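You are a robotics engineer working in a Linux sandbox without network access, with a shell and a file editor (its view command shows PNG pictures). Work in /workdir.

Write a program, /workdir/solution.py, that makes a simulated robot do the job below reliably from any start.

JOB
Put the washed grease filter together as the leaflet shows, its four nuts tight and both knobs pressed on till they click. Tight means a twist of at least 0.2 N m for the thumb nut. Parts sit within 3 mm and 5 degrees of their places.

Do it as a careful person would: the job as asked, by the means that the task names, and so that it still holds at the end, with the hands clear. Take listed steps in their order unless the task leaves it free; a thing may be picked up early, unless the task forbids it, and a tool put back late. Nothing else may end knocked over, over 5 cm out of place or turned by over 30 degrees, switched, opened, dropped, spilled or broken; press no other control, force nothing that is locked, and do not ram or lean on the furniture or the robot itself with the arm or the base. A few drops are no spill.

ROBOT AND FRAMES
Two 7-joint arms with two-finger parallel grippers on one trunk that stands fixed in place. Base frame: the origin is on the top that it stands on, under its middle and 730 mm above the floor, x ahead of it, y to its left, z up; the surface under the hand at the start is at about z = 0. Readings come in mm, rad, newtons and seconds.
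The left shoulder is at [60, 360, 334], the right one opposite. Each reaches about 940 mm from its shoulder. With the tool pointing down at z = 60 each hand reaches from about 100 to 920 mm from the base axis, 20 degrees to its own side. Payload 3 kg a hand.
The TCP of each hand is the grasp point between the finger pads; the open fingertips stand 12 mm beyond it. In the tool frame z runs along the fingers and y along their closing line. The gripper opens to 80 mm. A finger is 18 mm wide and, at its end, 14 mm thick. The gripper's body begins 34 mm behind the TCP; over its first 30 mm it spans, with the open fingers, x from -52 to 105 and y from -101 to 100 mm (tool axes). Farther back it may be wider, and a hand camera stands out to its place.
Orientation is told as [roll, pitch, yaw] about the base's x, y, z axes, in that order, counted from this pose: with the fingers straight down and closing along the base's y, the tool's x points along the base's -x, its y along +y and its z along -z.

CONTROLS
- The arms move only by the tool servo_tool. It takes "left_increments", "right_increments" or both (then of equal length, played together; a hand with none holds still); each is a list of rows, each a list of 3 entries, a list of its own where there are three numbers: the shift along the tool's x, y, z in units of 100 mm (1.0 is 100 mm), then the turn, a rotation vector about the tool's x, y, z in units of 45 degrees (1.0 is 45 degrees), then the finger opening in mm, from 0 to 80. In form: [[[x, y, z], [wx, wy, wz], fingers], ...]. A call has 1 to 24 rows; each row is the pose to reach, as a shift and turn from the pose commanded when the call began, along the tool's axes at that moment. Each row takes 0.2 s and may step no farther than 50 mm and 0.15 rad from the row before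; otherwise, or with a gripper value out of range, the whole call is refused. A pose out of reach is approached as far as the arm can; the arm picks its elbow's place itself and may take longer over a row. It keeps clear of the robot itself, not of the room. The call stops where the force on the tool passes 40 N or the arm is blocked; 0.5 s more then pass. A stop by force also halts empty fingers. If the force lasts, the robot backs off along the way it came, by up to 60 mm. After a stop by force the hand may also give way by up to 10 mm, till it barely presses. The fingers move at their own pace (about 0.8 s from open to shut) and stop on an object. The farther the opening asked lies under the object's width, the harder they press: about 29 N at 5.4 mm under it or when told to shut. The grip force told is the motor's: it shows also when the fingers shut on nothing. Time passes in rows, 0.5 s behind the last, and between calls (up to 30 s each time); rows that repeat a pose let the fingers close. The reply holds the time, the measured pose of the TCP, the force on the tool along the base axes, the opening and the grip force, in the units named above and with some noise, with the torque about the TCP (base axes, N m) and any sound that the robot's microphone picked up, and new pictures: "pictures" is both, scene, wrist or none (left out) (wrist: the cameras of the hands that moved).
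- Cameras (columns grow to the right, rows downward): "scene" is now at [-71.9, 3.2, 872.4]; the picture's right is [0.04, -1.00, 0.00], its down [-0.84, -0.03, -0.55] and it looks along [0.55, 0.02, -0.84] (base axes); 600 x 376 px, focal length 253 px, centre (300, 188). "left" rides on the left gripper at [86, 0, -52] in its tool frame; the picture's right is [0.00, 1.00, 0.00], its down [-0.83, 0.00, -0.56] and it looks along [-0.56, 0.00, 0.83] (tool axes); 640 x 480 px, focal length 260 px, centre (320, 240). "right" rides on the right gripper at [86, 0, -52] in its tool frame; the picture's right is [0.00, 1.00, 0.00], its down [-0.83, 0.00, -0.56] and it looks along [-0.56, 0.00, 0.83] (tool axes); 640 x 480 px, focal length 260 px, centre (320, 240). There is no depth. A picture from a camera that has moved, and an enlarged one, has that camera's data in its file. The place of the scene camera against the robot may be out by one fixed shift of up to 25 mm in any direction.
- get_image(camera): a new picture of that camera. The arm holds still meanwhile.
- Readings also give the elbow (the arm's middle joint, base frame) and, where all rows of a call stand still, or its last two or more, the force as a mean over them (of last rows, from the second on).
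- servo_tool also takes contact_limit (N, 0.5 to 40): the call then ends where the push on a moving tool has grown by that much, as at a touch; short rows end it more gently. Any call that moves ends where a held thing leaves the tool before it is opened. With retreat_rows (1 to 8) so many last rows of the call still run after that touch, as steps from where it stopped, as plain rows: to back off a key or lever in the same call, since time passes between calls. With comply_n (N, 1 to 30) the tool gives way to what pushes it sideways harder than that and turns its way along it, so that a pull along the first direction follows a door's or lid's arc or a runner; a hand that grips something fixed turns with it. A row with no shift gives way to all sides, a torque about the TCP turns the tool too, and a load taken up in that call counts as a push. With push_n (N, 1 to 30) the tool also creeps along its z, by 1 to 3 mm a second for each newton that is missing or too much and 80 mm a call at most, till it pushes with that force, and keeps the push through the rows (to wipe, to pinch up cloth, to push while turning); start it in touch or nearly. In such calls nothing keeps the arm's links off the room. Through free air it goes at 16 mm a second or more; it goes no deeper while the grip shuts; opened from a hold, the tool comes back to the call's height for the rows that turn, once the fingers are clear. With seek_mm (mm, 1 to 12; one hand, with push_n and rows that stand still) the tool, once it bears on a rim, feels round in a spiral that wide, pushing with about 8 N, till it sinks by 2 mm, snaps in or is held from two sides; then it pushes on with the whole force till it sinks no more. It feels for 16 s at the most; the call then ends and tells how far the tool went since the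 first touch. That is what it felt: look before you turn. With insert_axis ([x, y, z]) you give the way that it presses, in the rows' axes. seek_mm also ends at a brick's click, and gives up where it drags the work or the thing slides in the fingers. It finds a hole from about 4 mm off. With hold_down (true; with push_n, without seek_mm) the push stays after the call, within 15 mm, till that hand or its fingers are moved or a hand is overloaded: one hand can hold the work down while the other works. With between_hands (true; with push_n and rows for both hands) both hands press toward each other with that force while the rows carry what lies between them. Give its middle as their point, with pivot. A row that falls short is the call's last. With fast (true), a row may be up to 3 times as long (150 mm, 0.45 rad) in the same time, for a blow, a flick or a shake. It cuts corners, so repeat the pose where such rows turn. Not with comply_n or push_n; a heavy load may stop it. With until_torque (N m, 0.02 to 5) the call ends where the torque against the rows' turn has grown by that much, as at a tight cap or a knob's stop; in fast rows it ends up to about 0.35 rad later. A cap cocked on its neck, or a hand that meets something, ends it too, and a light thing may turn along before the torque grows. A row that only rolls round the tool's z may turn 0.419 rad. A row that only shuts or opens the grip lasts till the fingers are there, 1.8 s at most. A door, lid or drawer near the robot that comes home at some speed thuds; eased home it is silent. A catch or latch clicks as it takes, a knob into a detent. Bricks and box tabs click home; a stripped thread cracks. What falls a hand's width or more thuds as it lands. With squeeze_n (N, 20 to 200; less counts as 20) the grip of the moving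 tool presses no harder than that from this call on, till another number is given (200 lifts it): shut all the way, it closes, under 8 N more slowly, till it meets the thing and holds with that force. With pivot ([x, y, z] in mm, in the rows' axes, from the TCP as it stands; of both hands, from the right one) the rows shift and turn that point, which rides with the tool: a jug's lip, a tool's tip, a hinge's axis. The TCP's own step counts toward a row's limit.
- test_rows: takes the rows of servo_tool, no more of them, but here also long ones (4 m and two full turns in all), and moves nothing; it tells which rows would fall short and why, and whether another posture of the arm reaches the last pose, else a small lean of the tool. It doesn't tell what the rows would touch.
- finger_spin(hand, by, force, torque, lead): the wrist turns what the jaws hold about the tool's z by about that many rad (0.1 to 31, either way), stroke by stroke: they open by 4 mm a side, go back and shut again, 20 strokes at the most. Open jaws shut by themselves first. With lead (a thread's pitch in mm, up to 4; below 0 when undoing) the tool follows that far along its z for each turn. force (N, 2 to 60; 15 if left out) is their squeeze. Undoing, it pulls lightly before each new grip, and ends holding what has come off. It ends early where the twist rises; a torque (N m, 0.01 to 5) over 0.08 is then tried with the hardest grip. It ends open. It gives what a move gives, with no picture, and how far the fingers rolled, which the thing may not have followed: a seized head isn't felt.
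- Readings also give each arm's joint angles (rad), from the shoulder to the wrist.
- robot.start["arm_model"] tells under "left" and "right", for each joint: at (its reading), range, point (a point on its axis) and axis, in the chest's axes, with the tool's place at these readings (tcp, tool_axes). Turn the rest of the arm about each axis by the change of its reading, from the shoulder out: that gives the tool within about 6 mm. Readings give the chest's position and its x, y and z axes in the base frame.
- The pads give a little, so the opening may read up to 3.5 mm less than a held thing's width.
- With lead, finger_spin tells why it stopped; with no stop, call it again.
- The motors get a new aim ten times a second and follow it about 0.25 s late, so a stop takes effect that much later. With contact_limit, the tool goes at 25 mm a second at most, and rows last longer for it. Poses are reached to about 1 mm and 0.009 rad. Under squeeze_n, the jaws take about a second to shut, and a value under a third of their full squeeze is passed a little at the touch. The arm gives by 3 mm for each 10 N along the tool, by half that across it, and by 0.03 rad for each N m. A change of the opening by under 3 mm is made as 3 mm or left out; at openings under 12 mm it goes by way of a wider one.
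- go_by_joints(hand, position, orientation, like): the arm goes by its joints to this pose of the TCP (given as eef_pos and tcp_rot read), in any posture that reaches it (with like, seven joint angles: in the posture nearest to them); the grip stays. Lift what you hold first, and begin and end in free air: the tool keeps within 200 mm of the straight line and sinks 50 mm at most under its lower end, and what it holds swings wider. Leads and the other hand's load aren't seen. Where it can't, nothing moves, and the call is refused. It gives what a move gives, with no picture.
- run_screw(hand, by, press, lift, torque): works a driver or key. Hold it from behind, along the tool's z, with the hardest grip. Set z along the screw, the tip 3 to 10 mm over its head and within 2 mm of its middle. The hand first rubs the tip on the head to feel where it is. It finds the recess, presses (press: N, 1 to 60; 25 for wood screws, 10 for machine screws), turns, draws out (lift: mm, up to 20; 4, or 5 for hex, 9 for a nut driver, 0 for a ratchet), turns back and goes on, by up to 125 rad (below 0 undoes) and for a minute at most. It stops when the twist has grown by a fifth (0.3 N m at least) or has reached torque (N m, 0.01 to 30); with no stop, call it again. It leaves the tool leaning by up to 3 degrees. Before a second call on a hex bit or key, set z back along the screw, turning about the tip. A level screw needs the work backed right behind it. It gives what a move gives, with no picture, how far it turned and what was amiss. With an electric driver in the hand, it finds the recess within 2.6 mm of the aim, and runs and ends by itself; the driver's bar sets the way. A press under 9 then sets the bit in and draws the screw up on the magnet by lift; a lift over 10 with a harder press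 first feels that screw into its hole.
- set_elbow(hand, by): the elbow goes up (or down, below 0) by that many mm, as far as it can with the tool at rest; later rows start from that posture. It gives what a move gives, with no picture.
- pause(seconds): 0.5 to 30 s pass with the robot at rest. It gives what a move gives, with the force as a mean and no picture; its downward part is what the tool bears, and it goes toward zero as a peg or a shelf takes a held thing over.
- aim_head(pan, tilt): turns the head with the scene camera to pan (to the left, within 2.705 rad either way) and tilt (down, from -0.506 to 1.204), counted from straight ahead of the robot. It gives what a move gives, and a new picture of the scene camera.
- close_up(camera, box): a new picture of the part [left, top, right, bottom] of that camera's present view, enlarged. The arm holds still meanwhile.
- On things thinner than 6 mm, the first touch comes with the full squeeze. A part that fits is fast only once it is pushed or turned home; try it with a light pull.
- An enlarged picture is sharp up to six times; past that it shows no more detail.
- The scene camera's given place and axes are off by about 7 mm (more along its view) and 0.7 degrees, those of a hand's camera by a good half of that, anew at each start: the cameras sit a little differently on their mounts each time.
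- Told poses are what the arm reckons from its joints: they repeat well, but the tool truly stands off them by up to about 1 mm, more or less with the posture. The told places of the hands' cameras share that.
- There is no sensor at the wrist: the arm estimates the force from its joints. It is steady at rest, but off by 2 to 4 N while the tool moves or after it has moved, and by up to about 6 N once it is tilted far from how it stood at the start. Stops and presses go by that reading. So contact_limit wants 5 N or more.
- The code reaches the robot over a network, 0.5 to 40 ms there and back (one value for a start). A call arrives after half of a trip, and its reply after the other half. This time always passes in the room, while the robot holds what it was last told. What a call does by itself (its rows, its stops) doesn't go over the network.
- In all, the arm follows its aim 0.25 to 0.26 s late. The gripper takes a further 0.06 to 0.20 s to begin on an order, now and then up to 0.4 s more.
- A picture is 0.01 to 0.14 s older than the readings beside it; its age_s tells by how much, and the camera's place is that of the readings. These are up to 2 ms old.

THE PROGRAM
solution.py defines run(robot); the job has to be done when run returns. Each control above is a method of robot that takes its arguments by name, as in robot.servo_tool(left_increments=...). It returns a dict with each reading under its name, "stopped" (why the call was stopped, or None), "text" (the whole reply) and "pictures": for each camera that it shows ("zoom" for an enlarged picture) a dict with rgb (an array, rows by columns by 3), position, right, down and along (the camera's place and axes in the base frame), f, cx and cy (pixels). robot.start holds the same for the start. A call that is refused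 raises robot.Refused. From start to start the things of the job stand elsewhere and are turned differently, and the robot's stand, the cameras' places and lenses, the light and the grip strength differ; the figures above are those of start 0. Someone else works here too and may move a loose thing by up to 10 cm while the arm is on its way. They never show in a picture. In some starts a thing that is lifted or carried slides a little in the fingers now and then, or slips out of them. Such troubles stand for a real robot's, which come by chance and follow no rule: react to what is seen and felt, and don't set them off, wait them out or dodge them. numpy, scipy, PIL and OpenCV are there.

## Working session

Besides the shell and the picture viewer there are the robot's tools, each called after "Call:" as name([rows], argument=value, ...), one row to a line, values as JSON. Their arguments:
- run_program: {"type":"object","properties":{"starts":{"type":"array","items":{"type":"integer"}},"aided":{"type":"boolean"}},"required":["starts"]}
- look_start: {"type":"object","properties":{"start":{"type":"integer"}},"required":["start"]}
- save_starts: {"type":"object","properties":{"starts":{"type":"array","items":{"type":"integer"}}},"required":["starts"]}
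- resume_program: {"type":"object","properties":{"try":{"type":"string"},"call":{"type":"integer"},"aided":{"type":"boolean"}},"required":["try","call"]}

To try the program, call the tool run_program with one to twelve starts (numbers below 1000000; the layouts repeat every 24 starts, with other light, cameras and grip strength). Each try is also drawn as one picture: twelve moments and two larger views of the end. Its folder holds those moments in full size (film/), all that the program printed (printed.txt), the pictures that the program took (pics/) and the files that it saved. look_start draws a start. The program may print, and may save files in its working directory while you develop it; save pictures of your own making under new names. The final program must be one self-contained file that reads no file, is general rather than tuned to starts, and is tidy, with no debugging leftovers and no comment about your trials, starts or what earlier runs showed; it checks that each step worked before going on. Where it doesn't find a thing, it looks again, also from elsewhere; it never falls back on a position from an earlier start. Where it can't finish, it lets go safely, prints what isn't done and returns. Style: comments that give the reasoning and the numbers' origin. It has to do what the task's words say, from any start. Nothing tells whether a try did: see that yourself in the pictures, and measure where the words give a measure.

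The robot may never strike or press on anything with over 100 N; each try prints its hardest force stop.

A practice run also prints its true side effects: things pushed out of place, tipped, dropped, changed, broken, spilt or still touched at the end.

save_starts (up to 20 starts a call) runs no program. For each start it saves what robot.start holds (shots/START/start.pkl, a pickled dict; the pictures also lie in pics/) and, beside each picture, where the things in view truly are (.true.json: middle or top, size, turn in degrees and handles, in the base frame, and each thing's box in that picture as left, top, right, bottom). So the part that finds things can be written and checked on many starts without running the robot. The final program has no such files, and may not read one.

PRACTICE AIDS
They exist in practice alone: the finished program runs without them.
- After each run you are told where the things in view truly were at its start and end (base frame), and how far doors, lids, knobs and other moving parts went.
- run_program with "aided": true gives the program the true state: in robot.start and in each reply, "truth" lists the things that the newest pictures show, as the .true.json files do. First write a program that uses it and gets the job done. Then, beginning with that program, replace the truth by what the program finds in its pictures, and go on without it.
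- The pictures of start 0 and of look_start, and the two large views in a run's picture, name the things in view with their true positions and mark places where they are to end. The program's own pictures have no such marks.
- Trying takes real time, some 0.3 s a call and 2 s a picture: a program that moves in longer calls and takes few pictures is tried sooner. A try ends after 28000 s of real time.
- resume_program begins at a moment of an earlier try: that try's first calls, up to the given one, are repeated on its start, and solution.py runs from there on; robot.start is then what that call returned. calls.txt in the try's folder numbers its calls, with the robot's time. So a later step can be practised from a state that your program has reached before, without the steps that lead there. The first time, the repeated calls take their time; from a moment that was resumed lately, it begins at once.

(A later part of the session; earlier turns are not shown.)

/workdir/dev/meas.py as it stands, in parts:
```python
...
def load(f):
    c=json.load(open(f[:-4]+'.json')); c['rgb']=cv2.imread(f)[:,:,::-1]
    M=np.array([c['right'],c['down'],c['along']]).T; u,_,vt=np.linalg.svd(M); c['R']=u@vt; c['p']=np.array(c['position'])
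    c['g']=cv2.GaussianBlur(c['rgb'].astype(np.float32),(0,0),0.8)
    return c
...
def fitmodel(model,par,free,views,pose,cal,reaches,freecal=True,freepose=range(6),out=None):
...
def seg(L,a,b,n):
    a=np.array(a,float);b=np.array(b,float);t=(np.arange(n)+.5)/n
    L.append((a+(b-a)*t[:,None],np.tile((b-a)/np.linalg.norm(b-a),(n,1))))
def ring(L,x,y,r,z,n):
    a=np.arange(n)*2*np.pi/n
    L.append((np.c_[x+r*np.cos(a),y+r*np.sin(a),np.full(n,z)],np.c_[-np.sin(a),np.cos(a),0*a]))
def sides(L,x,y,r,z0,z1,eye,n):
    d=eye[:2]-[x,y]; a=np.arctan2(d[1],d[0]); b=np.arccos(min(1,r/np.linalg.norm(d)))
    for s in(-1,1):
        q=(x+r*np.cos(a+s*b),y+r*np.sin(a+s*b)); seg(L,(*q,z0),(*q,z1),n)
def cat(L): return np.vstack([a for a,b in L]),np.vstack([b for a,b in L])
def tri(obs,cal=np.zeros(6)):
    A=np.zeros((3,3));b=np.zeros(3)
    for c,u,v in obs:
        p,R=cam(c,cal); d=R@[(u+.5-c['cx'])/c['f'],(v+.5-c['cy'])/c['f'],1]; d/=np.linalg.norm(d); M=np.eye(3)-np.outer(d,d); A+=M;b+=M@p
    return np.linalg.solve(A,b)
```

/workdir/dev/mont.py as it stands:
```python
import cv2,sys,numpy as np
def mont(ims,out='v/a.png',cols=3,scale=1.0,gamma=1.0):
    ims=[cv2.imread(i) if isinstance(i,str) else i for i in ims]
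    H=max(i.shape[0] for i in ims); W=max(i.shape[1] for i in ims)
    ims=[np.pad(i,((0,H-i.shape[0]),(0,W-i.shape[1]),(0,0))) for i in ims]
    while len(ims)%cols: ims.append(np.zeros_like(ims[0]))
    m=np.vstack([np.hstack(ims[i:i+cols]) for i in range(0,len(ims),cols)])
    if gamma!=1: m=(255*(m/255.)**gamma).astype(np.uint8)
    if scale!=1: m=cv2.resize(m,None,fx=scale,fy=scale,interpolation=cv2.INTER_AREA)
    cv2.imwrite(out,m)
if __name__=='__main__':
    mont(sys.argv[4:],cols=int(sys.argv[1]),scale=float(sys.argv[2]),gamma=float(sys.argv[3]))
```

Call:
run_program(starts=[0,1,2,3,4,5,6,7,8,9,10,11], aided=true)

```text
start 0: the program ran to its end; ended at 3 s after 10 calls; force stops 0; side effects: none; picture: runs/008_start0/film.png
truly, at the start (base frame, mm): filter frame middle [452.0, 25.0, 37.0], turned 90.0 degrees; short baffle middle [663.0, -289.0, 16.0], turned -2.0 degrees; short baffle middle [580.0, -232.0, 16.0], turned -180.0 degrees; short baffle middle [514.0, -233.0, 16.0], turned -180.0 degrees; short baffle middle [448.0, -233.0, 16.0], turned -180.0 degrees; short baffle middle [382.0, -233.0, 16.0], turned -180.0 degrees; long baffle middle [601.0, 480.0, 12.0], turned -89.0 degrees; long baffle middle [540.0, 298.0, 16.0], turned -180.0 degrees; long baffle middle [470.0, 297.0, 16.0], turned -180.0 degrees; long baffle middle [372.0, 302.0, 16.0], turned 161.0 degrees; clamp bar middle [663.0, 113.0, 18.0], turned -88.0 degrees; clamp bar middle [591.0, 26.0, 18.0], turned 90.0 degrees; lifting knob middle [411.0, -345.0, 20.0], turned -18.0 degrees; lifting knob middle [548.0, -355.0, 20.0], turned 1.0 degrees; thumb nut middle [607.0, 375.0, 16.0], turned -173.0 degrees; thumb nut middle [679.0, 347.0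, 16.0], turned -130.0 degrees
truly, at the end (base frame, mm): filter frame middle [452.0, 25.0, 37.0], turned 90.0 degrees; short baffle middle [663.0, -289.0, 16.0], turned -2.0 degrees; short baffle middle [580.0, -232.0, 16.0], turned -180.0 degrees; short baffle middle [514.0, -233.0, 16.0], turned -180.0 degrees; short baffle middle [448.0, -233.0, 16.0], turned -180.0 degrees; short baffle middle [382.0, -233.0, 16.0], turned -180.0 degrees; long baffle middle [601.0, 480.0, 12.0], turned -89.0 degrees; long baffle middle [540.0, 298.0, 16.0], turned -180.0 degrees; long baffle middle [470.0, 297.0, 16.0], turned -180.0 degrees; long baffle middle [372.0, 302.0, 16.0], turned 161.0 degrees; clamp bar middle [663.0, 113.0, 18.0], turned -88.0 degrees; clamp bar middle [591.0, 26.0, 18.0], turned 90.0 degrees; lifting knob middle [411.0, -345.0, 20.0], turned -18.0 degrees; lifting knob middle [548.0, -355.0, 20.0], turned 1.0 degrees; thumb nut middle [607.0, 375.0, 16.0], turned -173.0 degrees; thumb nut middle [679.0, 347.0, 16.0], turned -130.0 degrees

start 1: the program ran to its end; ended at 3 s after 10 calls; force stops 0; side effects: none; picture: runs/008_start1/film.png
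truly, at the start (base frame, mm): filter frame middle [437.0, 18.0, 37.0], turned 90.0 degrees; short baffle middle [622.0, -429.0, 16.0], turned 3.0 degrees; short baffle middle [590.0, -212.0, 16.0], turned 135.0 degrees; short baffle middle [498.0, -240.0, 16.0], turned -180.0 degrees; short baffle middle [432.0, -240.0, 16.0], turned -180.0 degrees; short baffle middle [351.0, -277.0, 16.0], turned 174.0 degrees; long baffle middle [595.0, 290.0, 16.0], turned -180.0 degrees; long baffle middle [525.0, 290.0, 16.0], turned -180.0 degrees; long baffle middle [455.0, 290.0, 16.0], turned -180.0 degrees; long baffle middle [385.0, 289.0, 16.0], turned -180.0 degrees; clamp bar middle [632.0, 19.0, 18.0], turned 90.0 degrees; clamp bar middle [576.0, 18.0, 18.0], turned 90.0 degrees; lifting knob middle [461.0, -349.0, 20.0], turned -44.0 degrees; lifting knob middle [427.0, -419.0, 20.0], turned -34.0 degrees; thumb nut middle [395.0, 466.0, 16.0], turned 117.0 degrees; thumb nut middle [659.0, 286.0, 16.0], turned -155.0 degrees
truly, at the end (base frame, mm): filter frame middle [437.0, 18.0, 37.0], turned 90.0 degrees; short baffle middle [622.0, -429.0, 16.0], turned 3.0 degrees; short baffle middle [590.0, -212.0, 16.0], turned 135.0 degrees; short baffle middle [498.0, -240.0, 16.0], turned -180.0 degrees; short baffle middle [432.0, -240.0, 16.0], turned -180.0 degrees; short baffle middle [351.0, -277.0, 16.0], turned 174.0 degrees; long baffle middle [595.0, 290.0, 16.0], turned -180.0 degrees; long baffle middle [525.0, 290.0, 16.0], turned -180.0 degrees; long baffle middle [455.0, 290.0, 16.0], turned -180.0 degrees; long baffle middle [385.0, 289.0, 16.0], turned -180.0 degrees; clamp bar middle [632.0, 19.0, 18.0], turned 90.0 degrees; clamp bar middle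 [576.0, 18.0, 18.0], turned 90.0 degrees; lifting knob middle [461.0, -349.0, 20.0], turned -44.0 degrees; lifting knob middle [427.0, -419.0, 20.0], turned -34.0 degrees; thumb nut middle [395.0, 466.0, 16.0], turned 117.0 degrees; thumb nut middle [659.0, 286.0, 16.0], turned -155.0 degrees

start 2: the program ran to its end; ended at 3 s after 10 calls; force stops 0; side effects: none; picture: runs/008_start2/film.png
truly, at the start (base frame, mm): filter frame middle [440.0, 10.0, 37.0], turned 90.0 degrees; short baffle middle [632.0, -248.0, 16.0], turned 180.0 degrees; short baffle middle [580.0, -407.0, 16.0], turned -120.0 degrees; short baffle middle [500.0, -248.0, 16.0], turned -180.0 degrees; short baffle middle [434.0, -248.0, 16.0], turned 180.0 degrees; short baffle middle [368.0, -248.0, 16.0], turned 180.0 degrees; long baffle middle [600.0, 282.0, 16.0], turned 180.0 degrees; long baffle middle [530.0, 282.0, 16.0], turned 180.0 degrees; long baffle middle [460.0, 282.0, 16.0], turned 180.0 degrees; long baffle middle [349.0, 373.0, 16.0], turned 139.0 degrees; clamp bar middle [635.0, 10.0, 18.0], turned 90.0 degrees; clamp bar middle [579.0, 10.0, 18.0], turned 90.0 degrees; lifting knob middle [350.0, -354.0, 20.0], turned -174.0 degrees; lifting knob middle [413.0, -348.0, 20.0], turned -152.0 degrees; thumb nut middle [579.0, 402.0, 16.0], turned 144.0 degrees; thumb nut middle [458.0, 459.0, 16.0], turned 101.0 degrees
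truly, at the end (base frame, mm): filter frame middle [440.0, 10.0, 37.0], turned 90.0 degrees; short baffle middle [632.0, -248.0, 16.0], turned 180.0 degrees; short baffle middle [580.0, -407.0, 16.0], turned -120.0 degrees; short baffle middle [500.0, -248.0, 16.0], turned -180.0 degrees; short baffle middle [434.0, -248.0, 16.0], turned 180.0 degrees; short baffle middle [368.0, -248.0, 16.0], turned 180.0 degrees; long baffle middle [600.0, 282.0, 16.0], turned 180.0 degrees; long baffle middle [530.0, 282.0, 16.0], turned 180.0 degrees; long baffle middle [460.0, 282.0, 16.0], turned 180.0 degrees; long baffle middle [349.0, 373.0, 16.0], turned 139.0 degrees; clamp bar middle [635.0, 10.0, 18.0], turned 90.0 degrees; clamp bar middle [579.0, 10.0, 18.0], turned 90.0 degrees; lifting knob middle [350.0, -354.0, 20.0], turned -174.0 degrees; lifting knob middle [413.0, -348.0, 20.0], turned -152.0 degrees; thumb nut middle [579.0, 402.0, 16.0], turned 144.0 degrees; thumb nut middle [458.0, 459.0, 16.0], turned 101.0 degrees

start 3: the program ran to its end; ended at 3 s after 10 calls; force stops 0; side effects: none; picture: runs/008_start3/film.png
truly, at the start (base frame, mm): filter frame middle [499.0, -154.0, 37.0], turned 90.0 degrees; short baffle middle [693.0, -411.0, 16.0], turned -180.0 degrees; short baffle middle [627.0, -411.0, 16.0], turned -180.0 degrees; short baffle middle [534.0, -573.0, 16.0], turned 1.0 degrees; short baffle middle [495.0, -412.0, 16.0], turned -180.0 degrees; short baffle middle [429.0, -413.0, 16.0], turned -180.0 degrees; long baffle middle [657.0, 119.0, 16.0], turned -180.0 degrees; long baffle middle [587.0, 119.0, 16.0], turned -180.0 degrees; long baffle middle [517.0, 118.0, 16.0], turned -180.0 degrees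; long baffle middle [412.0, 127.0, 16.0], turned 173.0 degrees; clamp bar middle [694.0, -153.0, 18.0], turned 90.0 degrees; clamp bar middle [638.0, -153.0, 18.0], turned 90.0 degrees; lifting knob middle [670.0, -532.0, 20.0], turned 63.0 degrees; lifting knob middle [435.0, -575.0, 20.0], turned -126.0 degrees; thumb nut middle [707.0, 266.0, 16.0], turned -163.0 degrees; thumb nut middle [367.0, 280.0, 13.0], turned 4.0 degrees
truly, at the end (base frame, mm): filter frame middle [499.0, -154.0, 37.0], turned 90.0 degrees; short baffle middle [693.0, -411.0, 16.0], turned -180.0 degrees; short baffle middle [627.0, -411.0, 16.0], turned -180.0 degrees; short baffle middle [534.0, -573.0, 16.0], turned 1.0 degrees; short baffle middle [495.0, -412.0, 16.0], turned -180.0 degrees; short baffle middle [429.0, -413.0, 16.0], turned -180.0 degrees; long baffle middle [657.0, 119.0, 16.0], turned -180.0 degrees; long baffle middle [587.0, 119.0, 16.0], turned -180.0 degrees; long baffle middle [517.0, 118.0, 16.0], turned -180.0 degrees; long baffle middle [412.0, 127.0, 16.0], turned 173.0 degrees; clamp bar middle [694.0, -153.0, 18.0], turned 90.0 degrees; clamp bar middle [638.0, -153.0, 18.0], turned 90.0 degrees; lifting knob middle [670.0, -532.0, 20.0], turned 63.0 degrees; lifting knob middle [435.0, -575.0, 20.0], turned -126.0 degrees; thumb nut middle [707.0, 266.0, 16.0], turned -163.0 degrees; thumb nut middle [367.0, 280.0, 13.0], turned 4.0 degrees

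start 4: the program ran to its end; ended at 3 s after 10 calls; force stops 0; side effects: none; picture: runs/008_start4/film.png
truly, at the start (base frame, mm): filter frame middle [490.0, -140.0, 37.0], turned 90.0 degrees; short baffle middle [692.0, -538.0, 16.0], turned 176.0 degrees; short baffle middle [616.0, -398.0, 16.0], turned 180.0 degrees; short baffle middle [550.0, -398.0, 16.0], turned 180.0 degrees; short baffle middle [484.0, -398.0, 16.0], turned 180.0 degrees; short baffle middle [391.0, -504.0, 16.0], turned 42.0 degrees; long baffle middle [650.0, 132.0, 16.0], turned 180.0 degrees; long baffle middle [580.0, 195.0, 16.0], turned 12.0 degrees; long baffle middle [510.0, 132.0, 16.0], turned 180.0 degrees; long baffle middle [440.0, 132.0, 16.0], turned 180.0 degrees; clamp bar middle [685.0, -140.0, 18.0], turned 90.0 degrees; clamp bar middle [629.0, -140.0, 18.0], turned 90.0 degrees; lifting knob middle [518.0, -549.0, 20.0], turned 155.0 degrees; lifting knob middle [709.0, -396.0, 20.0], turned 57.0 degrees; thumb nut middle [654.0, 253.0, 16.0], turned 178.0 degrees; thumb nut middle [709.0, 146.0, 16.0], turned -118.0 degrees
truly, at the end (base frame, mm): filter frame middle [490.0, -140.0, 37.0], turned 90.0 degrees; short baffle middle [692.0, -538.0, 16.0], turned 176.0 degrees; short baffle middle [616.0, -398.0, 16.0], turned 180.0 degrees; short baffle middle [550.0, -398.0, 16.0], turned 180.0 degrees; short baffle middle [484.0, -398.0, 16.0], turned 180.0 degrees; short baffle middle [391.0, -504.0, 16.0], turned 42.0 degrees; long baffle middle [650.0, 132.0, 16.0], turned 180.0 degrees; long baffle middle [580.0, 195.0, 16.0], turned 12.0 degrees; long baffle middle [510.0, 132.0, 16.0], turned 180.0 degrees; long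 baffle middle [440.0, 132.0, 16.0], turned 180.0 degrees; clamp bar middle [685.0, -140.0, 18.0], turned 90.0 degrees; clamp bar middle [629.0, -140.0, 18.0], turned 90.0 degrees; lifting knob middle [518.0, -549.0, 20.0], turned 155.0 degrees; lifting knob middle [709.0, -396.0, 20.0], turned 57.0 degrees; thumb nut middle [654.0, 253.0, 16.0], turned 178.0 degrees; thumb nut middle [709.0, 146.0, 16.0], turned -118.0 degrees

start 5: the program ran to its end; ended at 3 s after 10 calls; force stops 0; side effects: none; picture: runs/008_start5/film.png
truly, at the start (base frame, mm): filter frame middle [445.0, 29.0, 37.0], turned 90.0 degrees; short baffle middle [637.0, -229.0, 16.0], turned 180.0 degrees; short baffle middle [571.0, -229.0, 16.0], turned 180.0 degrees; short baffle middle [505.0, -229.0, 16.0], turned 180.0 degrees; short baffle middle [439.0, -229.0, 16.0], turned 180.0 degrees; short baffle middle [357.0, -382.0, 16.0], turned -45.0 degrees; long baffle middle [606.0, 301.0, 16.0], turned 180.0 degrees; long baffle middle [536.0, 301.0, 16.0], turned 180.0 degrees; long baffle middle [466.0, 301.0, 16.0], turned 180.0 degrees; long baffle middle [396.0, 302.0, 16.0], turned 180.0 degrees; clamp bar middle [640.0, 29.0, 18.0], turned 90.0 degrees; clamp bar middle [584.0, 29.0, 18.0], turned 90.0 degrees; lifting knob middle [486.0, -399.0, 20.0], turned -170.0 degrees; lifting knob middle [647.0, -373.0, 20.0], turned -100.0 degrees; thumb nut middle [495.0, 434.0, 16.0], turned -177.0 degrees; thumb nut middle [666.0, 380.0, 16.0], turned 15.0 degrees
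truly, at the end (base frame, mm): filter frame middle [445.0, 29.0, 37.0], turned 90.0 degrees; short baffle middle [637.0, -229.0, 16.0], turned 180.0 degrees; short baffle middle [571.0, -229.0, 16.0], turned 180.0 degrees; short baffle middle [505.0, -229.0, 16.0], turned 180.0 degrees; short baffle middle [439.0, -229.0, 16.0], turned 180.0 degrees; short baffle middle [357.0, -382.0, 16.0], turned -45.0 degrees; long baffle middle [606.0, 301.0, 16.0], turned 180.0 degrees; long baffle middle [536.0, 301.0, 16.0], turned 180.0 degrees; long baffle middle [466.0, 301.0, 16.0], turned 180.0 degrees; long baffle middle [396.0, 302.0, 16.0], turned 180.0 degrees; clamp bar middle [640.0, 29.0, 18.0], turned 90.0 degrees; clamp bar middle [584.0, 29.0, 18.0], turned 90.0 degrees; lifting knob middle [486.0, -399.0, 20.0], turned -170.0 degrees; lifting knob middle [647.0, -373.0, 20.0], turned -100.0 degrees; thumb nut middle [495.0, 434.0, 16.0], turned -177.0 degrees; thumb nut middle [666.0, 380.0, 16.0], turned 15.0 degrees

start 6: the program ran to its end; ended at 3 s after 10 calls; force stops 0; side effects: none; picture: runs/008_start6/film.png
truly, at the start (base frame, mm): filter frame middle [449.0, 3.0, 37.0], turned 90.0 degrees; short baffle middle [642.0, -254.0, 16.0], turned -180.0 degrees; short baffle middle [576.0, -255.0, 16.0], turned -180.0 degrees; short baffle middle [510.0, -255.0, 16.0], turned -180.0 degrees; short baffle middle [605.0, -435.0, 16.0], turned -123.0 degrees; short baffle middle [343.0, -347.0, 16.0], turned -133.0 degrees; long baffle middle [608.0, 276.0, 16.0], turned -180.0 degrees; long baffle middle [538.0, 275.0, 16.0], turned -180.0 degrees; long baffle middle [370.0, 470.0, 15.0], turned 74.0 degrees;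 long baffle middle [398.0, 275.0, 16.0], turned -180.0 degrees; clamp bar middle [644.0, 4.0, 18.0], turned 90.0 degrees; clamp bar middle [588.0, 4.0, 18.0], turned 90.0 degrees; lifting knob middle [491.0, -439.0, 20.0], turned -84.0 degrees; lifting knob middle [374.0, -223.0, 20.0], turned -84.0 degrees; thumb nut middle [350.0, 377.0, 16.0], turned 5.0 degrees; thumb nut middle [483.0, 222.0, 16.0], turned 86.0 degrees
truly, at the end (base frame, mm): filter frame middle [449.0, 3.0, 37.0], turned 90.0 degrees; short baffle middle [642.0, -254.0, 16.0], turned -180.0 degrees; short baffle middle [576.0, -255.0, 16.0], turned -180.0 degrees; short baffle middle [510.0, -255.0, 16.0], turned -180.0 degrees; short baffle middle [605.0, -435.0, 16.0], turned -123.0 degrees; short baffle middle [343.0, -347.0, 16.0], turned -133.0 degrees; long baffle middle [608.0, 276.0, 16.0], turned -180.0 degrees; long baffle middle [538.0, 275.0, 16.0], turned -180.0 degrees; long baffle middle [370.0, 470.0, 15.0], turned 74.0 degrees; long baffle middle [398.0, 275.0, 16.0], turned -180.0 degrees; clamp bar middle [644.0, 4.0, 18.0], turned 90.0 degrees; clamp bar middle [588.0, 4.0, 18.0], turned 90.0 degrees; lifting knob middle [491.0, -439.0, 20.0], turned -84.0 degrees; lifting knob middle [374.0, -223.0, 20.0], turned -84.0 degrees; thumb nut middle [350.0, 377.0, 16.0], turned 5.0 degrees; thumb nut middle [483.0, 222.0, 16.0], turned 86.0 degrees

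start 7: the program ran to its end; ended at 3 s after 10 calls; force stops 0; side effects: none; picture: runs/008_start7/film.png
truly, at the start (base frame, mm): filter frame middle [445.0, 22.0, 37.0], turned 90.0 degrees; short baffle middle [637.0, -235.0, 16.0], turned -180.0 degrees; short baffle middle [571.0, -235.0, 16.0], turned -180.0 degrees; short baffle middle [505.0, -236.0, 16.0], turned -180.0 degrees; short baffle middle [595.0, -441.0, 15.0], turned 105.0 degrees; short baffle middle [364.0, -272.0, 16.0], turned -178.0 degrees; long baffle middle [605.0, 295.0, 16.0], turned -180.0 degrees; long baffle middle [535.0, 295.0, 16.0], turned -180.0 degrees; long baffle middle [656.0, 477.0, 16.0], turned -175.0 degrees; long baffle middle [339.0, 478.0, 16.0], turned -133.0 degrees; clamp bar middle [640.0, 23.0, 18.0], turned 90.0 degrees; clamp bar middle [584.0, 23.0, 18.0], turned 90.0 degrees; lifting knob middle [636.0, -341.0, 20.0], turned -107.0 degrees; lifting knob middle [415.0, -381.0, 20.0], turned -150.0 degrees; thumb nut middle [663.0, 311.0, 16.0], turned 47.0 degrees; thumb nut middle [487.0, 349.0, 16.0], turned 24.0 degrees
truly, at the end (base frame, mm): filter frame middle [445.0, 22.0, 37.0], turned 90.0 degrees; short baffle middle [637.0, -235.0, 16.0], turned -180.0 degrees; short baffle middle [571.0, -235.0, 16.0], turned -180.0 degrees; short baffle middle [505.0, -236.0, 16.0], turned -180.0 degrees; short baffle middle [595.0, -441.0, 15.0], turned 105.0 degrees; short baffle middle [364.0, -272.0, 16.0], turned -178.0 degrees; long baffle middle [605.0, 295.0, 16.0], turned -180.0 degrees; long baffle middle [535.0, 295.0, 16.0], turned -180.0 degrees; long baffle middle [656.0, 477.0, 16.0], turned -175.0 degrees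; long baffle middle [339.0, 478.0, 16.0], turned -133.0 degrees; clamp bar middle [640.0, 23.0, 18.0], turned 90.0 degrees; clamp bar middle [584.0, 23.0, 18.0], turned 90.0 degrees; lifting knob middle [636.0, -341.0, 20.0], turned -107.0 degrees; lifting knob middle [415.0, -381.0, 20.0], turned -150.0 degrees; thumb nut middle [663.0, 311.0, 16.0], turned 47.0 degrees; thumb nut middle [487.0, 349.0, 16.0], turned 24.0 degrees

start 8: the program ran to its end; ended at 3 s after 10 calls; force stops 0; side effects: none; picture: runs/008_start8/film.png
truly, at the start (base frame, mm): filter frame middle [435.0, -87.0, 37.0], turned 90.0 degrees; short baffle middle [628.0, -345.0, 16.0], turned -180.0 degrees; short baffle middle [577.0, -516.0, 16.0], turned -171.0 degrees; short baffle middle [531.0, -359.0, 16.0], turned -177.0 degrees; short baffle middle [430.0, -345.0, 16.0], turned -180.0 degrees; short baffle middle [364.0, -346.0, 16.0], turned -180.0 degrees; long baffle middle [594.0, 185.0, 16.0], turned -180.0 degrees; long baffle middle [524.0, 185.0, 16.0], turned -180.0 degrees; long baffle middle [454.0, 185.0, 16.0], turned -180.0 degrees; long baffle middle [384.0, 184.0, 16.0], turned -180.0 degrees; clamp bar middle [630.0, -87.0, 18.0], turned 90.0 degrees; clamp bar middle [574.0, -87.0, 18.0], turned 90.0 degrees; lifting knob middle [388.0, -488.0, 20.0], turned -37.0 degrees; lifting knob middle [266.0, -386.0, 12.0], turned 167.0 degrees; thumb nut middle [677.0, 199.0, 12.0], turned -5.0 degrees; thumb nut middle [514.0, 388.0, 13.0], turned -175.0 degrees
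truly, at the end (base frame, mm): filter frame middle [435.0, -87.0, 37.0], turned 90.0 degrees; short baffle middle [628.0, -345.0, 16.0], turned -180.0 degrees; short baffle middle [577.0, -516.0, 16.0], turned -171.0 degrees; short baffle middle [531.0, -359.0, 16.0], turned -177.0 degrees; short baffle middle [430.0, -345.0, 16.0], turned -180.0 degrees; short baffle middle [364.0, -346.0, 16.0], turned -180.0 degrees; long baffle middle [594.0, 185.0, 16.0], turned -180.0 degrees; long baffle middle [524.0, 185.0, 16.0], turned -180.0 degrees; long baffle middle [454.0, 185.0, 16.0], turned -180.0 degrees; long baffle middle [384.0, 184.0, 16.0], turned -180.0 degrees; clamp bar middle [630.0, -87.0, 18.0], turned 90.0 degrees; clamp bar middle [574.0, -87.0, 18.0], turned 90.0 degrees; lifting knob middle [388.0, -488.0, 20.0], turned -37.0 degrees; lifting knob middle [266.0, -386.0, 12.0], turned 167.0 degrees; thumb nut middle [677.0, 199.0, 12.0], turned -5.0 degrees; thumb nut middle [514.0, 388.0, 13.0], turned -175.0 degrees

start 9: the program ran to its end; ended at 4 s after 10 calls; force stops 0; side effects: none; picture: runs/008_start9/film.png
truly, at the start (base frame, mm): filter frame middle [449.0, 40.0, 37.0], turned 90.0 degrees; short baffle middle [640.0, -219.0, 16.0], turned 180.0 degrees; short baffle middle [574.0, -219.0, 16.0], turned 180.0 degrees; short baffle middle [508.0, -219.0, 16.0], turned 180.0 degrees; short baffle middle [378.0, -210.0, 16.0], turned 32.0 degrees; short baffle middle [380.0, -365.0, 16.0], turned 169.0 degrees; long baffle middle [610.0, 311.0, 16.0], turned 180.0 degrees; long baffle middle [540.0, 311.0, 16.0], turned 180.0 degrees; long baffle middle [376.0, 348.0, 16.0], turned 100.0 degrees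; long baffle middle [344.0, 479.0, 12.0], turned 3.0 degrees; clamp bar middle [644.0, 39.0, 18.0], turned 90.0 degrees; clamp bar middle [589.0, 48.0, 18.0], turned 92.0 degrees; lifting knob middle [625.0, -359.0, 20.0], turned 101.0 degrees; lifting knob middle [495.0, -408.0, 20.0], turned 5.0 degrees; thumb nut middle [669.0, 230.0, 16.0], turned -27.0 degrees; thumb nut middle [428.0, 437.0, 16.0], turned -138.0 degrees
truly, at the end (base frame, mm): filter frame middle [449.0, 40.0, 37.0], turned 90.0 degrees; short baffle middle [640.0, -219.0, 16.0], turned 180.0 degrees; short baffle middle [574.0, -219.0, 16.0], turned 180.0 degrees; short baffle middle [508.0, -219.0, 16.0], turned 180.0 degrees; short baffle middle [378.0, -210.0, 16.0], turned 32.0 degrees; short baffle middle [380.0, -365.0, 16.0], turned 169.0 degrees; long baffle middle [610.0, 311.0, 16.0], turned 180.0 degrees; long baffle middle [540.0, 311.0, 16.0], turned 180.0 degrees; long baffle middle [376.0, 348.0, 16.0], turned 100.0 degrees; long baffle middle [344.0, 479.0, 12.0], turned 3.0 degrees; clamp bar middle [644.0, 39.0, 18.0], turned 90.0 degrees; clamp bar middle [589.0, 48.0, 18.0], turned 92.0 degrees; lifting knob middle [625.0, -359.0, 20.0], turned 101.0 degrees; lifting knob middle [495.0, -408.0, 20.0], turned 5.0 degrees; thumb nut middle [669.0, 230.0, 16.0], turned -27.0 degrees; thumb nut middle [428.0, 437.0, 16.0], turned -138.0 degrees

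start 10: the program ran to its end; ended at 3 s after 10 calls; force stops 0; side effects: none; picture: runs/008_start10/film.png
truly, at the start (base frame, mm): filter frame middle [431.0, 13.0, 37.0], turned 90.0 degrees; short baffle middle [623.0, -245.0, 16.0], turned 180.0 degrees; short baffle middle [557.0, -245.0, 16.0], turned 180.0 degrees; short baffle middle [583.0, -351.0, 16.0], turned -89.0 degrees; short baffle middle [361.0, -358.0, 16.0], turned -88.0 degrees; short baffle middle [386.0, -440.0, 16.0], turned -98.0 degrees; long baffle middle [592.0, 285.0, 16.0], turned 180.0 degrees; long baffle middle [516.0, 327.0, 16.0], turned 176.0 degrees; long baffle middle [452.0, 285.0, 16.0], turned 180.0 degrees; long baffle middle [382.0, 285.0, 16.0], turned 180.0 degrees; clamp bar middle [626.0, 13.0, 18.0], turned 90.0 degrees; clamp bar middle [570.0, 13.0, 18.0], turned 90.0 degrees; lifting knob middle [520.0, -504.0, 12.0], turned -135.0 degrees; lifting knob middle [613.0, -408.0, 20.0], turned -77.0 degrees; thumb nut middle [681.0, 232.0, 13.0], turned 92.0 degrees; thumb nut middle [652.0, 429.0, 16.0], turned -22.0 degrees
truly, at the end (base frame, mm): filter frame middle [431.0, 13.0, 37.0], turned 90.0 degrees; short baffle middle [623.0, -245.0, 16.0], turned 180.0 degrees; short baffle middle [557.0, -245.0, 16.0], turned 180.0 degrees; short baffle middle [583.0, -351.0, 16.0], turned -89.0 degrees; short baffle middle [361.0, -358.0, 16.0], turned -88.0 degrees; short baffle middle [386.0, -440.0, 16.0], turned -98.0 degrees; long baffle middle [592.0, 285.0, 16.0], turned 180.0 degrees; long baffle middle [516.0, 327.0, 16.0], turned 176.0 degrees; long baffle middle [452.0, 285.0, 16.0], turned 180.0 degrees; long baffle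 middle [382.0, 285.0, 16.0], turned 180.0 degrees; clamp bar middle [626.0, 13.0, 18.0], turned 90.0 degrees; clamp bar middle [570.0, 13.0, 18.0], turned 90.0 degrees; lifting knob middle [520.0, -504.0, 12.0], turned -135.0 degrees; lifting knob middle [613.0, -408.0, 20.0], turned -77.0 degrees; thumb nut middle [681.0, 232.0, 13.0], turned 92.0 degrees; thumb nut middle [652.0, 429.0, 16.0], turned -22.0 degrees

start 11: the program ran to its end; ended at 3 s after 10 calls; force stops 0; side effects: none; picture: runs/008_start11/film.png
truly, at the start (base frame, mm): filter frame middle [446.0, 13.0, 37.0], turned 91.0 degrees; short baffle middle [649.0, -285.0, 16.0], turned -7.0 degrees; short baffle middle [583.0, -330.0, 16.0], turned 2.0 degrees; short baffle middle [510.0, -244.0, 16.0], turned -179.0 degrees; short baffle middle [444.0, -245.0, 16.0], turned -179.0 degrees; short baffle middle [332.0, -315.0, 16.0], turned -50.0 degrees; long baffle middle [602.0, 288.0, 16.0], turned -179.0 degrees; long baffle middle [333.0, 304.0, 12.0], turned -175.0 degrees; long baffle middle [521.0, 312.0, 16.0], turned 169.0 degrees; long baffle middle [374.0, 476.0, 12.0], turned -88.0 degrees; clamp bar middle [641.0, 16.0, 18.0], turned 91.0 degrees; clamp bar middle [585.0, 15.0, 18.0], turned 91.0 degrees; lifting knob middle [655.0, -392.0, 20.0], turned 64.0 degrees; lifting knob middle [620.0, -442.0, 20.0], turned -24.0 degrees; thumb nut middle [411.0, 384.0, 16.0], turned -22.0 degrees; thumb nut middle [653.0, 316.0, 16.0], turned -77.0 degrees
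truly, at the end (base frame, mm): filter frame middle [446.0, 13.0, 37.0], turned 91.0 degrees; short baffle middle [649.0, -285.0, 16.0], turned -7.0 degrees; short baffle middle [583.0, -330.0, 16.0], turned 2.0 degrees; short baffle middle [510.0, -244.0, 16.0], turned -179.0 degrees; short baffle middle [444.0, -245.0, 16.0], turned -179.0 degrees; short baffle middle [332.0, -315.0, 16.0], turned -50.0 degrees; long baffle middle [602.0, 288.0, 16.0], turned -179.0 degrees; long baffle middle [333.0, 304.0, 12.0], turned -175.0 degrees; long baffle middle [521.0, 312.0, 16.0], turned 169.0 degrees; long baffle middle [374.0, 476.0, 12.0], turned -88.0 degrees; clamp bar middle [641.0, 16.0, 18.0], turned 91.0 degrees; clamp bar middle [585.0, 15.0, 18.0], turned 91.0 degrees; lifting knob middle [655.0, -392.0, 20.0], turned 64.0 degrees; lifting knob middle [620.0, -442.0, 20.0], turned -24.0 degrees; thumb nut middle [411.0, 384.0, 16.0], turned -22.0 degrees; thumb nut middle [653.0, 316.0, 16.0], turned -77.0 degrees
```

```bash
cd /workdir; ls runs; ls runs/*start3/pics
```

```text
002_start1
003_start0
004_start0
005_start0
007_start8
008_start0
008_start1
008_start10
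008_start11
008_start2
008_start3
008_start4
008_start5
008_start6
008_start7
008_start8
008_start9
000_left.json
000_left.png
000_right.json
000_right.png
000_scene.json
000_scene.png
003_zoom.json
003_zoom.png
004_zoom.json
004_zoom.png
005_zoom.json
005_zoom.png
006_zoom.json
006_zoom.png
007_zoom.json
007_zoom.png
008_zoom.json
008_zoom.png
009_zoom.json
009_zoom.png
010_zoom.json
010_zoom.png
```

```bash
cd /workdir; python3 - <<'E'
import sys; sys.path.insert(0,'dev')
from mont import *
ims=[]
for s,k in ((4,7),(6,3),(10,3),(8,7)):
    t=[cv2.imread(f'runs/008_start{s}/pics/{k+i:03d}_zoom.png') for i in range(4)]
    ims.append(np.vstack([np.hstack(t[:2]),np.hstack(t[2:])]))
mont(ims,cols=2,scale=0.65)
E
cat runs/008_start4/pics/00[34]_zoom.json
```

```text
{"position": [411.7, -330.4, 484.9], "right": [-0.0014, 1.0, 0.0036], "down": [0.9551, 0.0003, 0.2962], "along": [0.2962, 0.0038, -0.9551], "f": 521.0, "cx": 640.0, "cy": 480.0, "age_s": 0.092}{"position": [411.7, -330.4, 484.9], "right": [-0.0014, 1.0, 0.0036], "down": [0.9551, 0.0003, 0.2962], "along": [0.2962, 0.0038, -0.9551], "f": 521.0, "cx": 0.0, "cy": 480.0, "age_s": 0.089}
```

View /workdir/v/a.png

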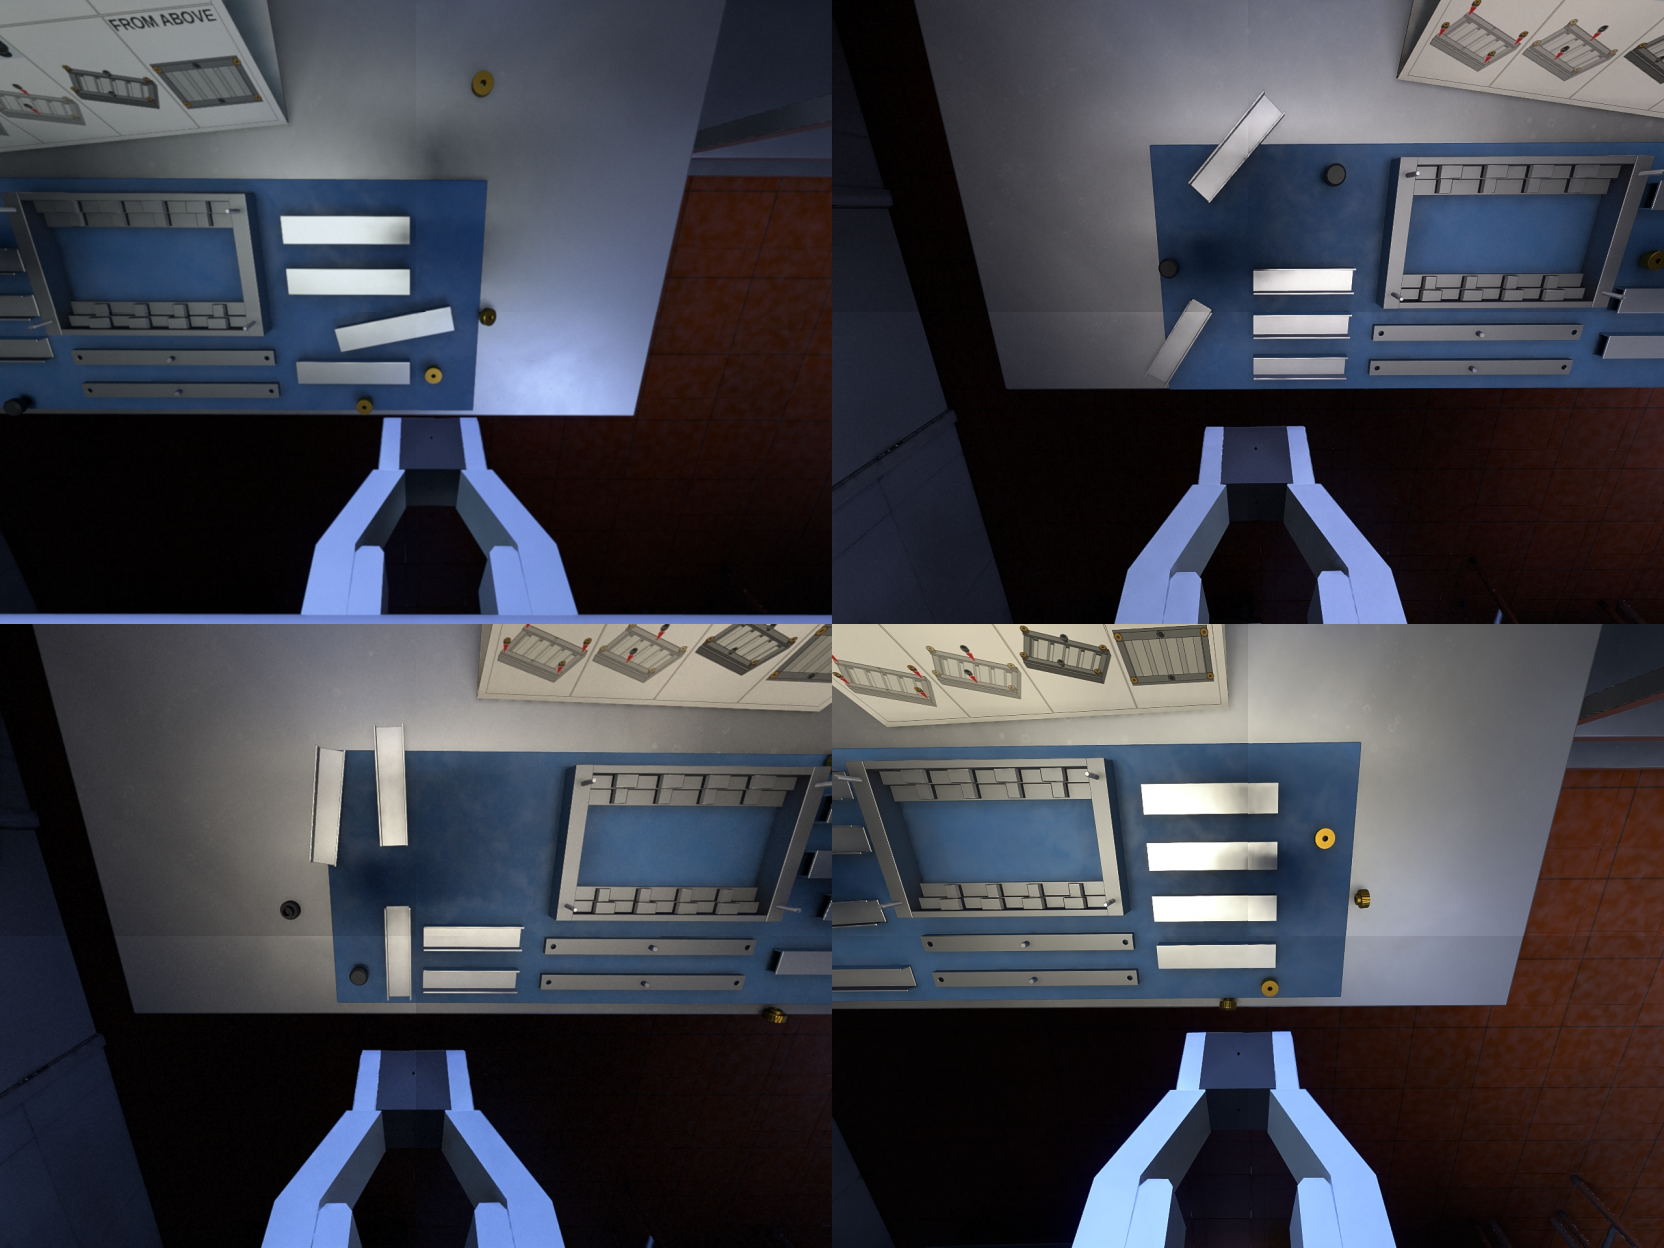

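```bash
cd /workdir/dev; cat > m3.py <<'E'
from meas import *
from mont import mont
def onz(c,u,v,z,ax=2):
    d=c['R']@[(u+.5-c['cx'])/c['f'],(v+.5-c['cy'])/c['f'],1]; return c['p']+d*(z-c['p'][ax])/d[ax]
s=load('../runs/003_start0/pics/001_zoom.png'); s2=load('../runs/003_start0/pics/005_zoom.png')
l=load('../runs/004_start0/pics/005_left.png'); m=load('../runs/005_start0/pics/006_zoom.png')
print('bottom',onz(l,185,272,4),onz(l,479,277,4), onz(s,66,157,4),onz(s,471,165,4))
print('bottom corner',tri([(l,185,272),(m,639-592,479-470)]))
print('top',tri([(s2,150,355),(m,639-553,479-62)]),tri([(s,570,224),(m,639-10,479-63)]))
print('base',onz(s,44,345,3),onz(s,481,354,3))
# finger outline from the shut fingers (nominal mount), on the plane x=9
c=dict(p=np.array([86,0,-52.]),R=np.array([[0,1,0],[-.827,0,-.562],[-.562,0,.827]]).T,f=521,cx=640,cy=480)
for nm,(u,v) in dict(tipL=(384,418),tipR=(478,418),kneeL=(379,469),kneeR=(486,469),k2L=(315,545),k2R=(555,545),endL=(301,612),endR=(578,612)).items():
    print(nm,onz(c,u/.65,v/.65,9,0).round(1))
p='../runs/007_start8/pics/'
def lathe(prof):
    def model(q,eye):
        L=[];cy=[];pr=prof(type('o',(),q))
        for r,z in pr: ring(L,0,0,r,z,60)
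        for (r0,z0),(r1,z1) in zip(pr,pr[1:]):
            if z1>z0+.1:
                for k in range(3): cy.append((0,0,min(r0+(r1-r0)*k/3,r0+(r1-r0)*(k+1)/3)+.1,z0+(z1-z0)*k/3-.25,z0+(z1-z0)*(k+1)/3+.25))
                if r0 is r1 or r0==r1: sides(L,0,0,r0,z0,z1,eye,8)
        return (*cat(L),[],cy)
    return model
nut=lathe(lambda g:[(g.rc,0),(g.rc,g.zc),(g.rh,g.zc),(g.rh,16),(g.rb,16)])
vs=[load(p+f'{k:03d}_zoom.png') for k in(2,4,7)]
ims=[]
for v in vs:
  pass
C=tri([(vs[0],305,195),(vs[1],942/.8-640,155/.8),(vs[2],1262/.8-1280,160/.8)]); print(C)
for c in vs:
    pose=np.r_[C+[0,-9,0],-np.pi/2,0,0]
    d=(C-c['p'])@c['R']; 
    po,cl,par,im=fitmodel(nut,dict(rc=7.5,zc=5,rh=12.5,rb=3.2),[],[c],pose,np.zeros(6),[3,3,2,1],freecal=False)
    po,cl,par,im=fitmodel(nut,par,['rc','zc','rb'],[c],po,np.zeros(6),[1,.5],freecal=False); print(po.round(2),par); ims+=im
knob=lathe(lambda g:[(g.rb,0),(g.rc,0),(g.rc,g.z0),(g.r1,g.z1),(13.5,g.z2),(13.5,g.z3),(g.rt,24)])
cal=np.array([-0.41,-3.03,-1.24,-0.4,0.28,0.46])
for k,pose in((15,[388,-488,8,0,0,0]),(18,[266,-386,24,np.pi,0,0])):
    c=load(p+f'{k:03d}_zoom.png'); c['g']=cv2.GaussianBlur(30*np.sqrt(c['rgb'].astype(np.float32)),(0,0),1.2)
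    po,cl,par,im=fitmodel(knob,dict(rb=4,rc=7.5,z0=11,r1=10,z1=11.2,z2=14,z3=21,rt=10.5),[],[c],np.array(pose,float),cal,[2,2,1],freecal=False,freepose=[0,1])
    po,cl,par,im=fitmodel(knob,par,['rb','rc','z2','z3','rt'],[c],po,cal,[1.5,1,.5],freecal=False,freepose=[0,1]); print(po.round(2),par); ims+=im
def bar(q,eye):
    g=type('o',(),q);L=[]
    for s in(-1,1):
        for z in(0,g.t): seg(L,(-152,s*g.w,z),(152,s*g.w,z),60);seg(L,(s*152,-g.w,z),(s*152,g.w,z),6)
        ring(L,s*g.h,0,g.rh,g.t,20)
    ring(L,0,0,g.r2,19,20); sides(L,0,0,g.r,g.t,18,eye,6)
    return (*cat(L),[((-152,-g.w,0),(152,g.w,g.t))],[(0,0,g.r,g.t,18)])
vs=[load(p+f'{k:03d}_zoom.png') for k in(23,24)]
po,cl,par,im=fitmodel(bar,dict(t=9,w=12,h=142,rh=4,r=3.5,r2=2.5),['t','h','rh','r','r2'],vs,np.array([574,-87,8,0,0,np.pi/2]),cal,[2,1.5,1,.5],freecal=False,freepose=[0,1,5]);print(po,par); ims+=im[1:]
mont([i[60:420,80:560] if k<5 else i[60:420,:480] for k,i in enumerate(ims)],out='../v/a.png',gamma=.7)
E
python3 m3.py | grep -v med | sed 's/np.float64//g'
```

```text
bottom [284.3366451  160.35634854   4.        ] [ 291.86864149 -257.85744816    4.        ] [288.93379848 181.79539564   4.        ] [ 295.54347707 -263.0383008     4.        ]
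bottom corner [266.81880928 172.35489298 -13.71314777]
top [131.01174631 169.52340342 263.54291464] [ 143.3478256  -252.59001495  261.96162984]
base [ 93.29067984 177.33499995   3.        ] [ 100.30323372 -247.85484366    3.        ]
tipL [ 9.  -8.8  9. ]
tipR [ 9.  17.2  9. ]
kneeL [ 9.  -8.8 -5.9]
kneeR [ 9.  16.9 -5.9]
k2L [  9.  -20.2 -22.1]
k2R [  9.   28.  -22.1]
endL [  9.  -20.1 -32.5]
endR [  9.   28.5 -32.5]
[530.27042483 390.75977193   4.18454029]
[ 5.4207e+02  3.8135e+02 -6.4600e+00 -1.6000e+00 -5.7000e-01 -4.3000e-01] {'rc': (7.705028311664145), 'zc': (4.946995740218329), 'rh': 12.5, 'rb': (3.2)}
[ 5.3245e+02  3.7154e+02 -1.0300e+00 -1.8400e+00  1.6000e-01  4.2000e-01] {'rc': (7.500000000000001), 'zc': (5.543468298145635), 'rh': 12.5, 'rb': (3.567573045903975)}
[ 5.3090e+02  3.8435e+02  4.5500e+00 -1.5700e+00 -3.4000e-01 -1.1000e-01] {'rc': (7.821377591619775), 'zc': (4.6690581119734), 'rh': 12.5, 'rb': (3.2)}
[ 387.32 -488.33    8.      0.      0.      0.  ] {'rb': (4.0), 'rc': (7.962728717470103), 'z0': 11, 'r1': 10, 'z1': 11.2, 'z2': (12.812135524649742), 'z3': (20.75494460606252), 'rt': (10.552709820022795)}
[ 266.33 -386.32   24.      3.14    0.      0.  ] {'rb': (4.396685605354769), 'rc': (7.911567922480148), 'z0': 11, 'r1': 10, 'z1': 11.2, 'z2': (12.313838878923415), 'z3': (20.057487143088817), 'rt': (10.754883784926905)}
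[574.29935469 -86.65402226   8.           0.           0.
   1.57138776] {'t': (8.738523234835432), 'w': 12, 'h': (140.66621531833533), 'rh': (3.940760420010804), 'r': (4.003779170524419), 'r2': (3.0022723073245694)}
```

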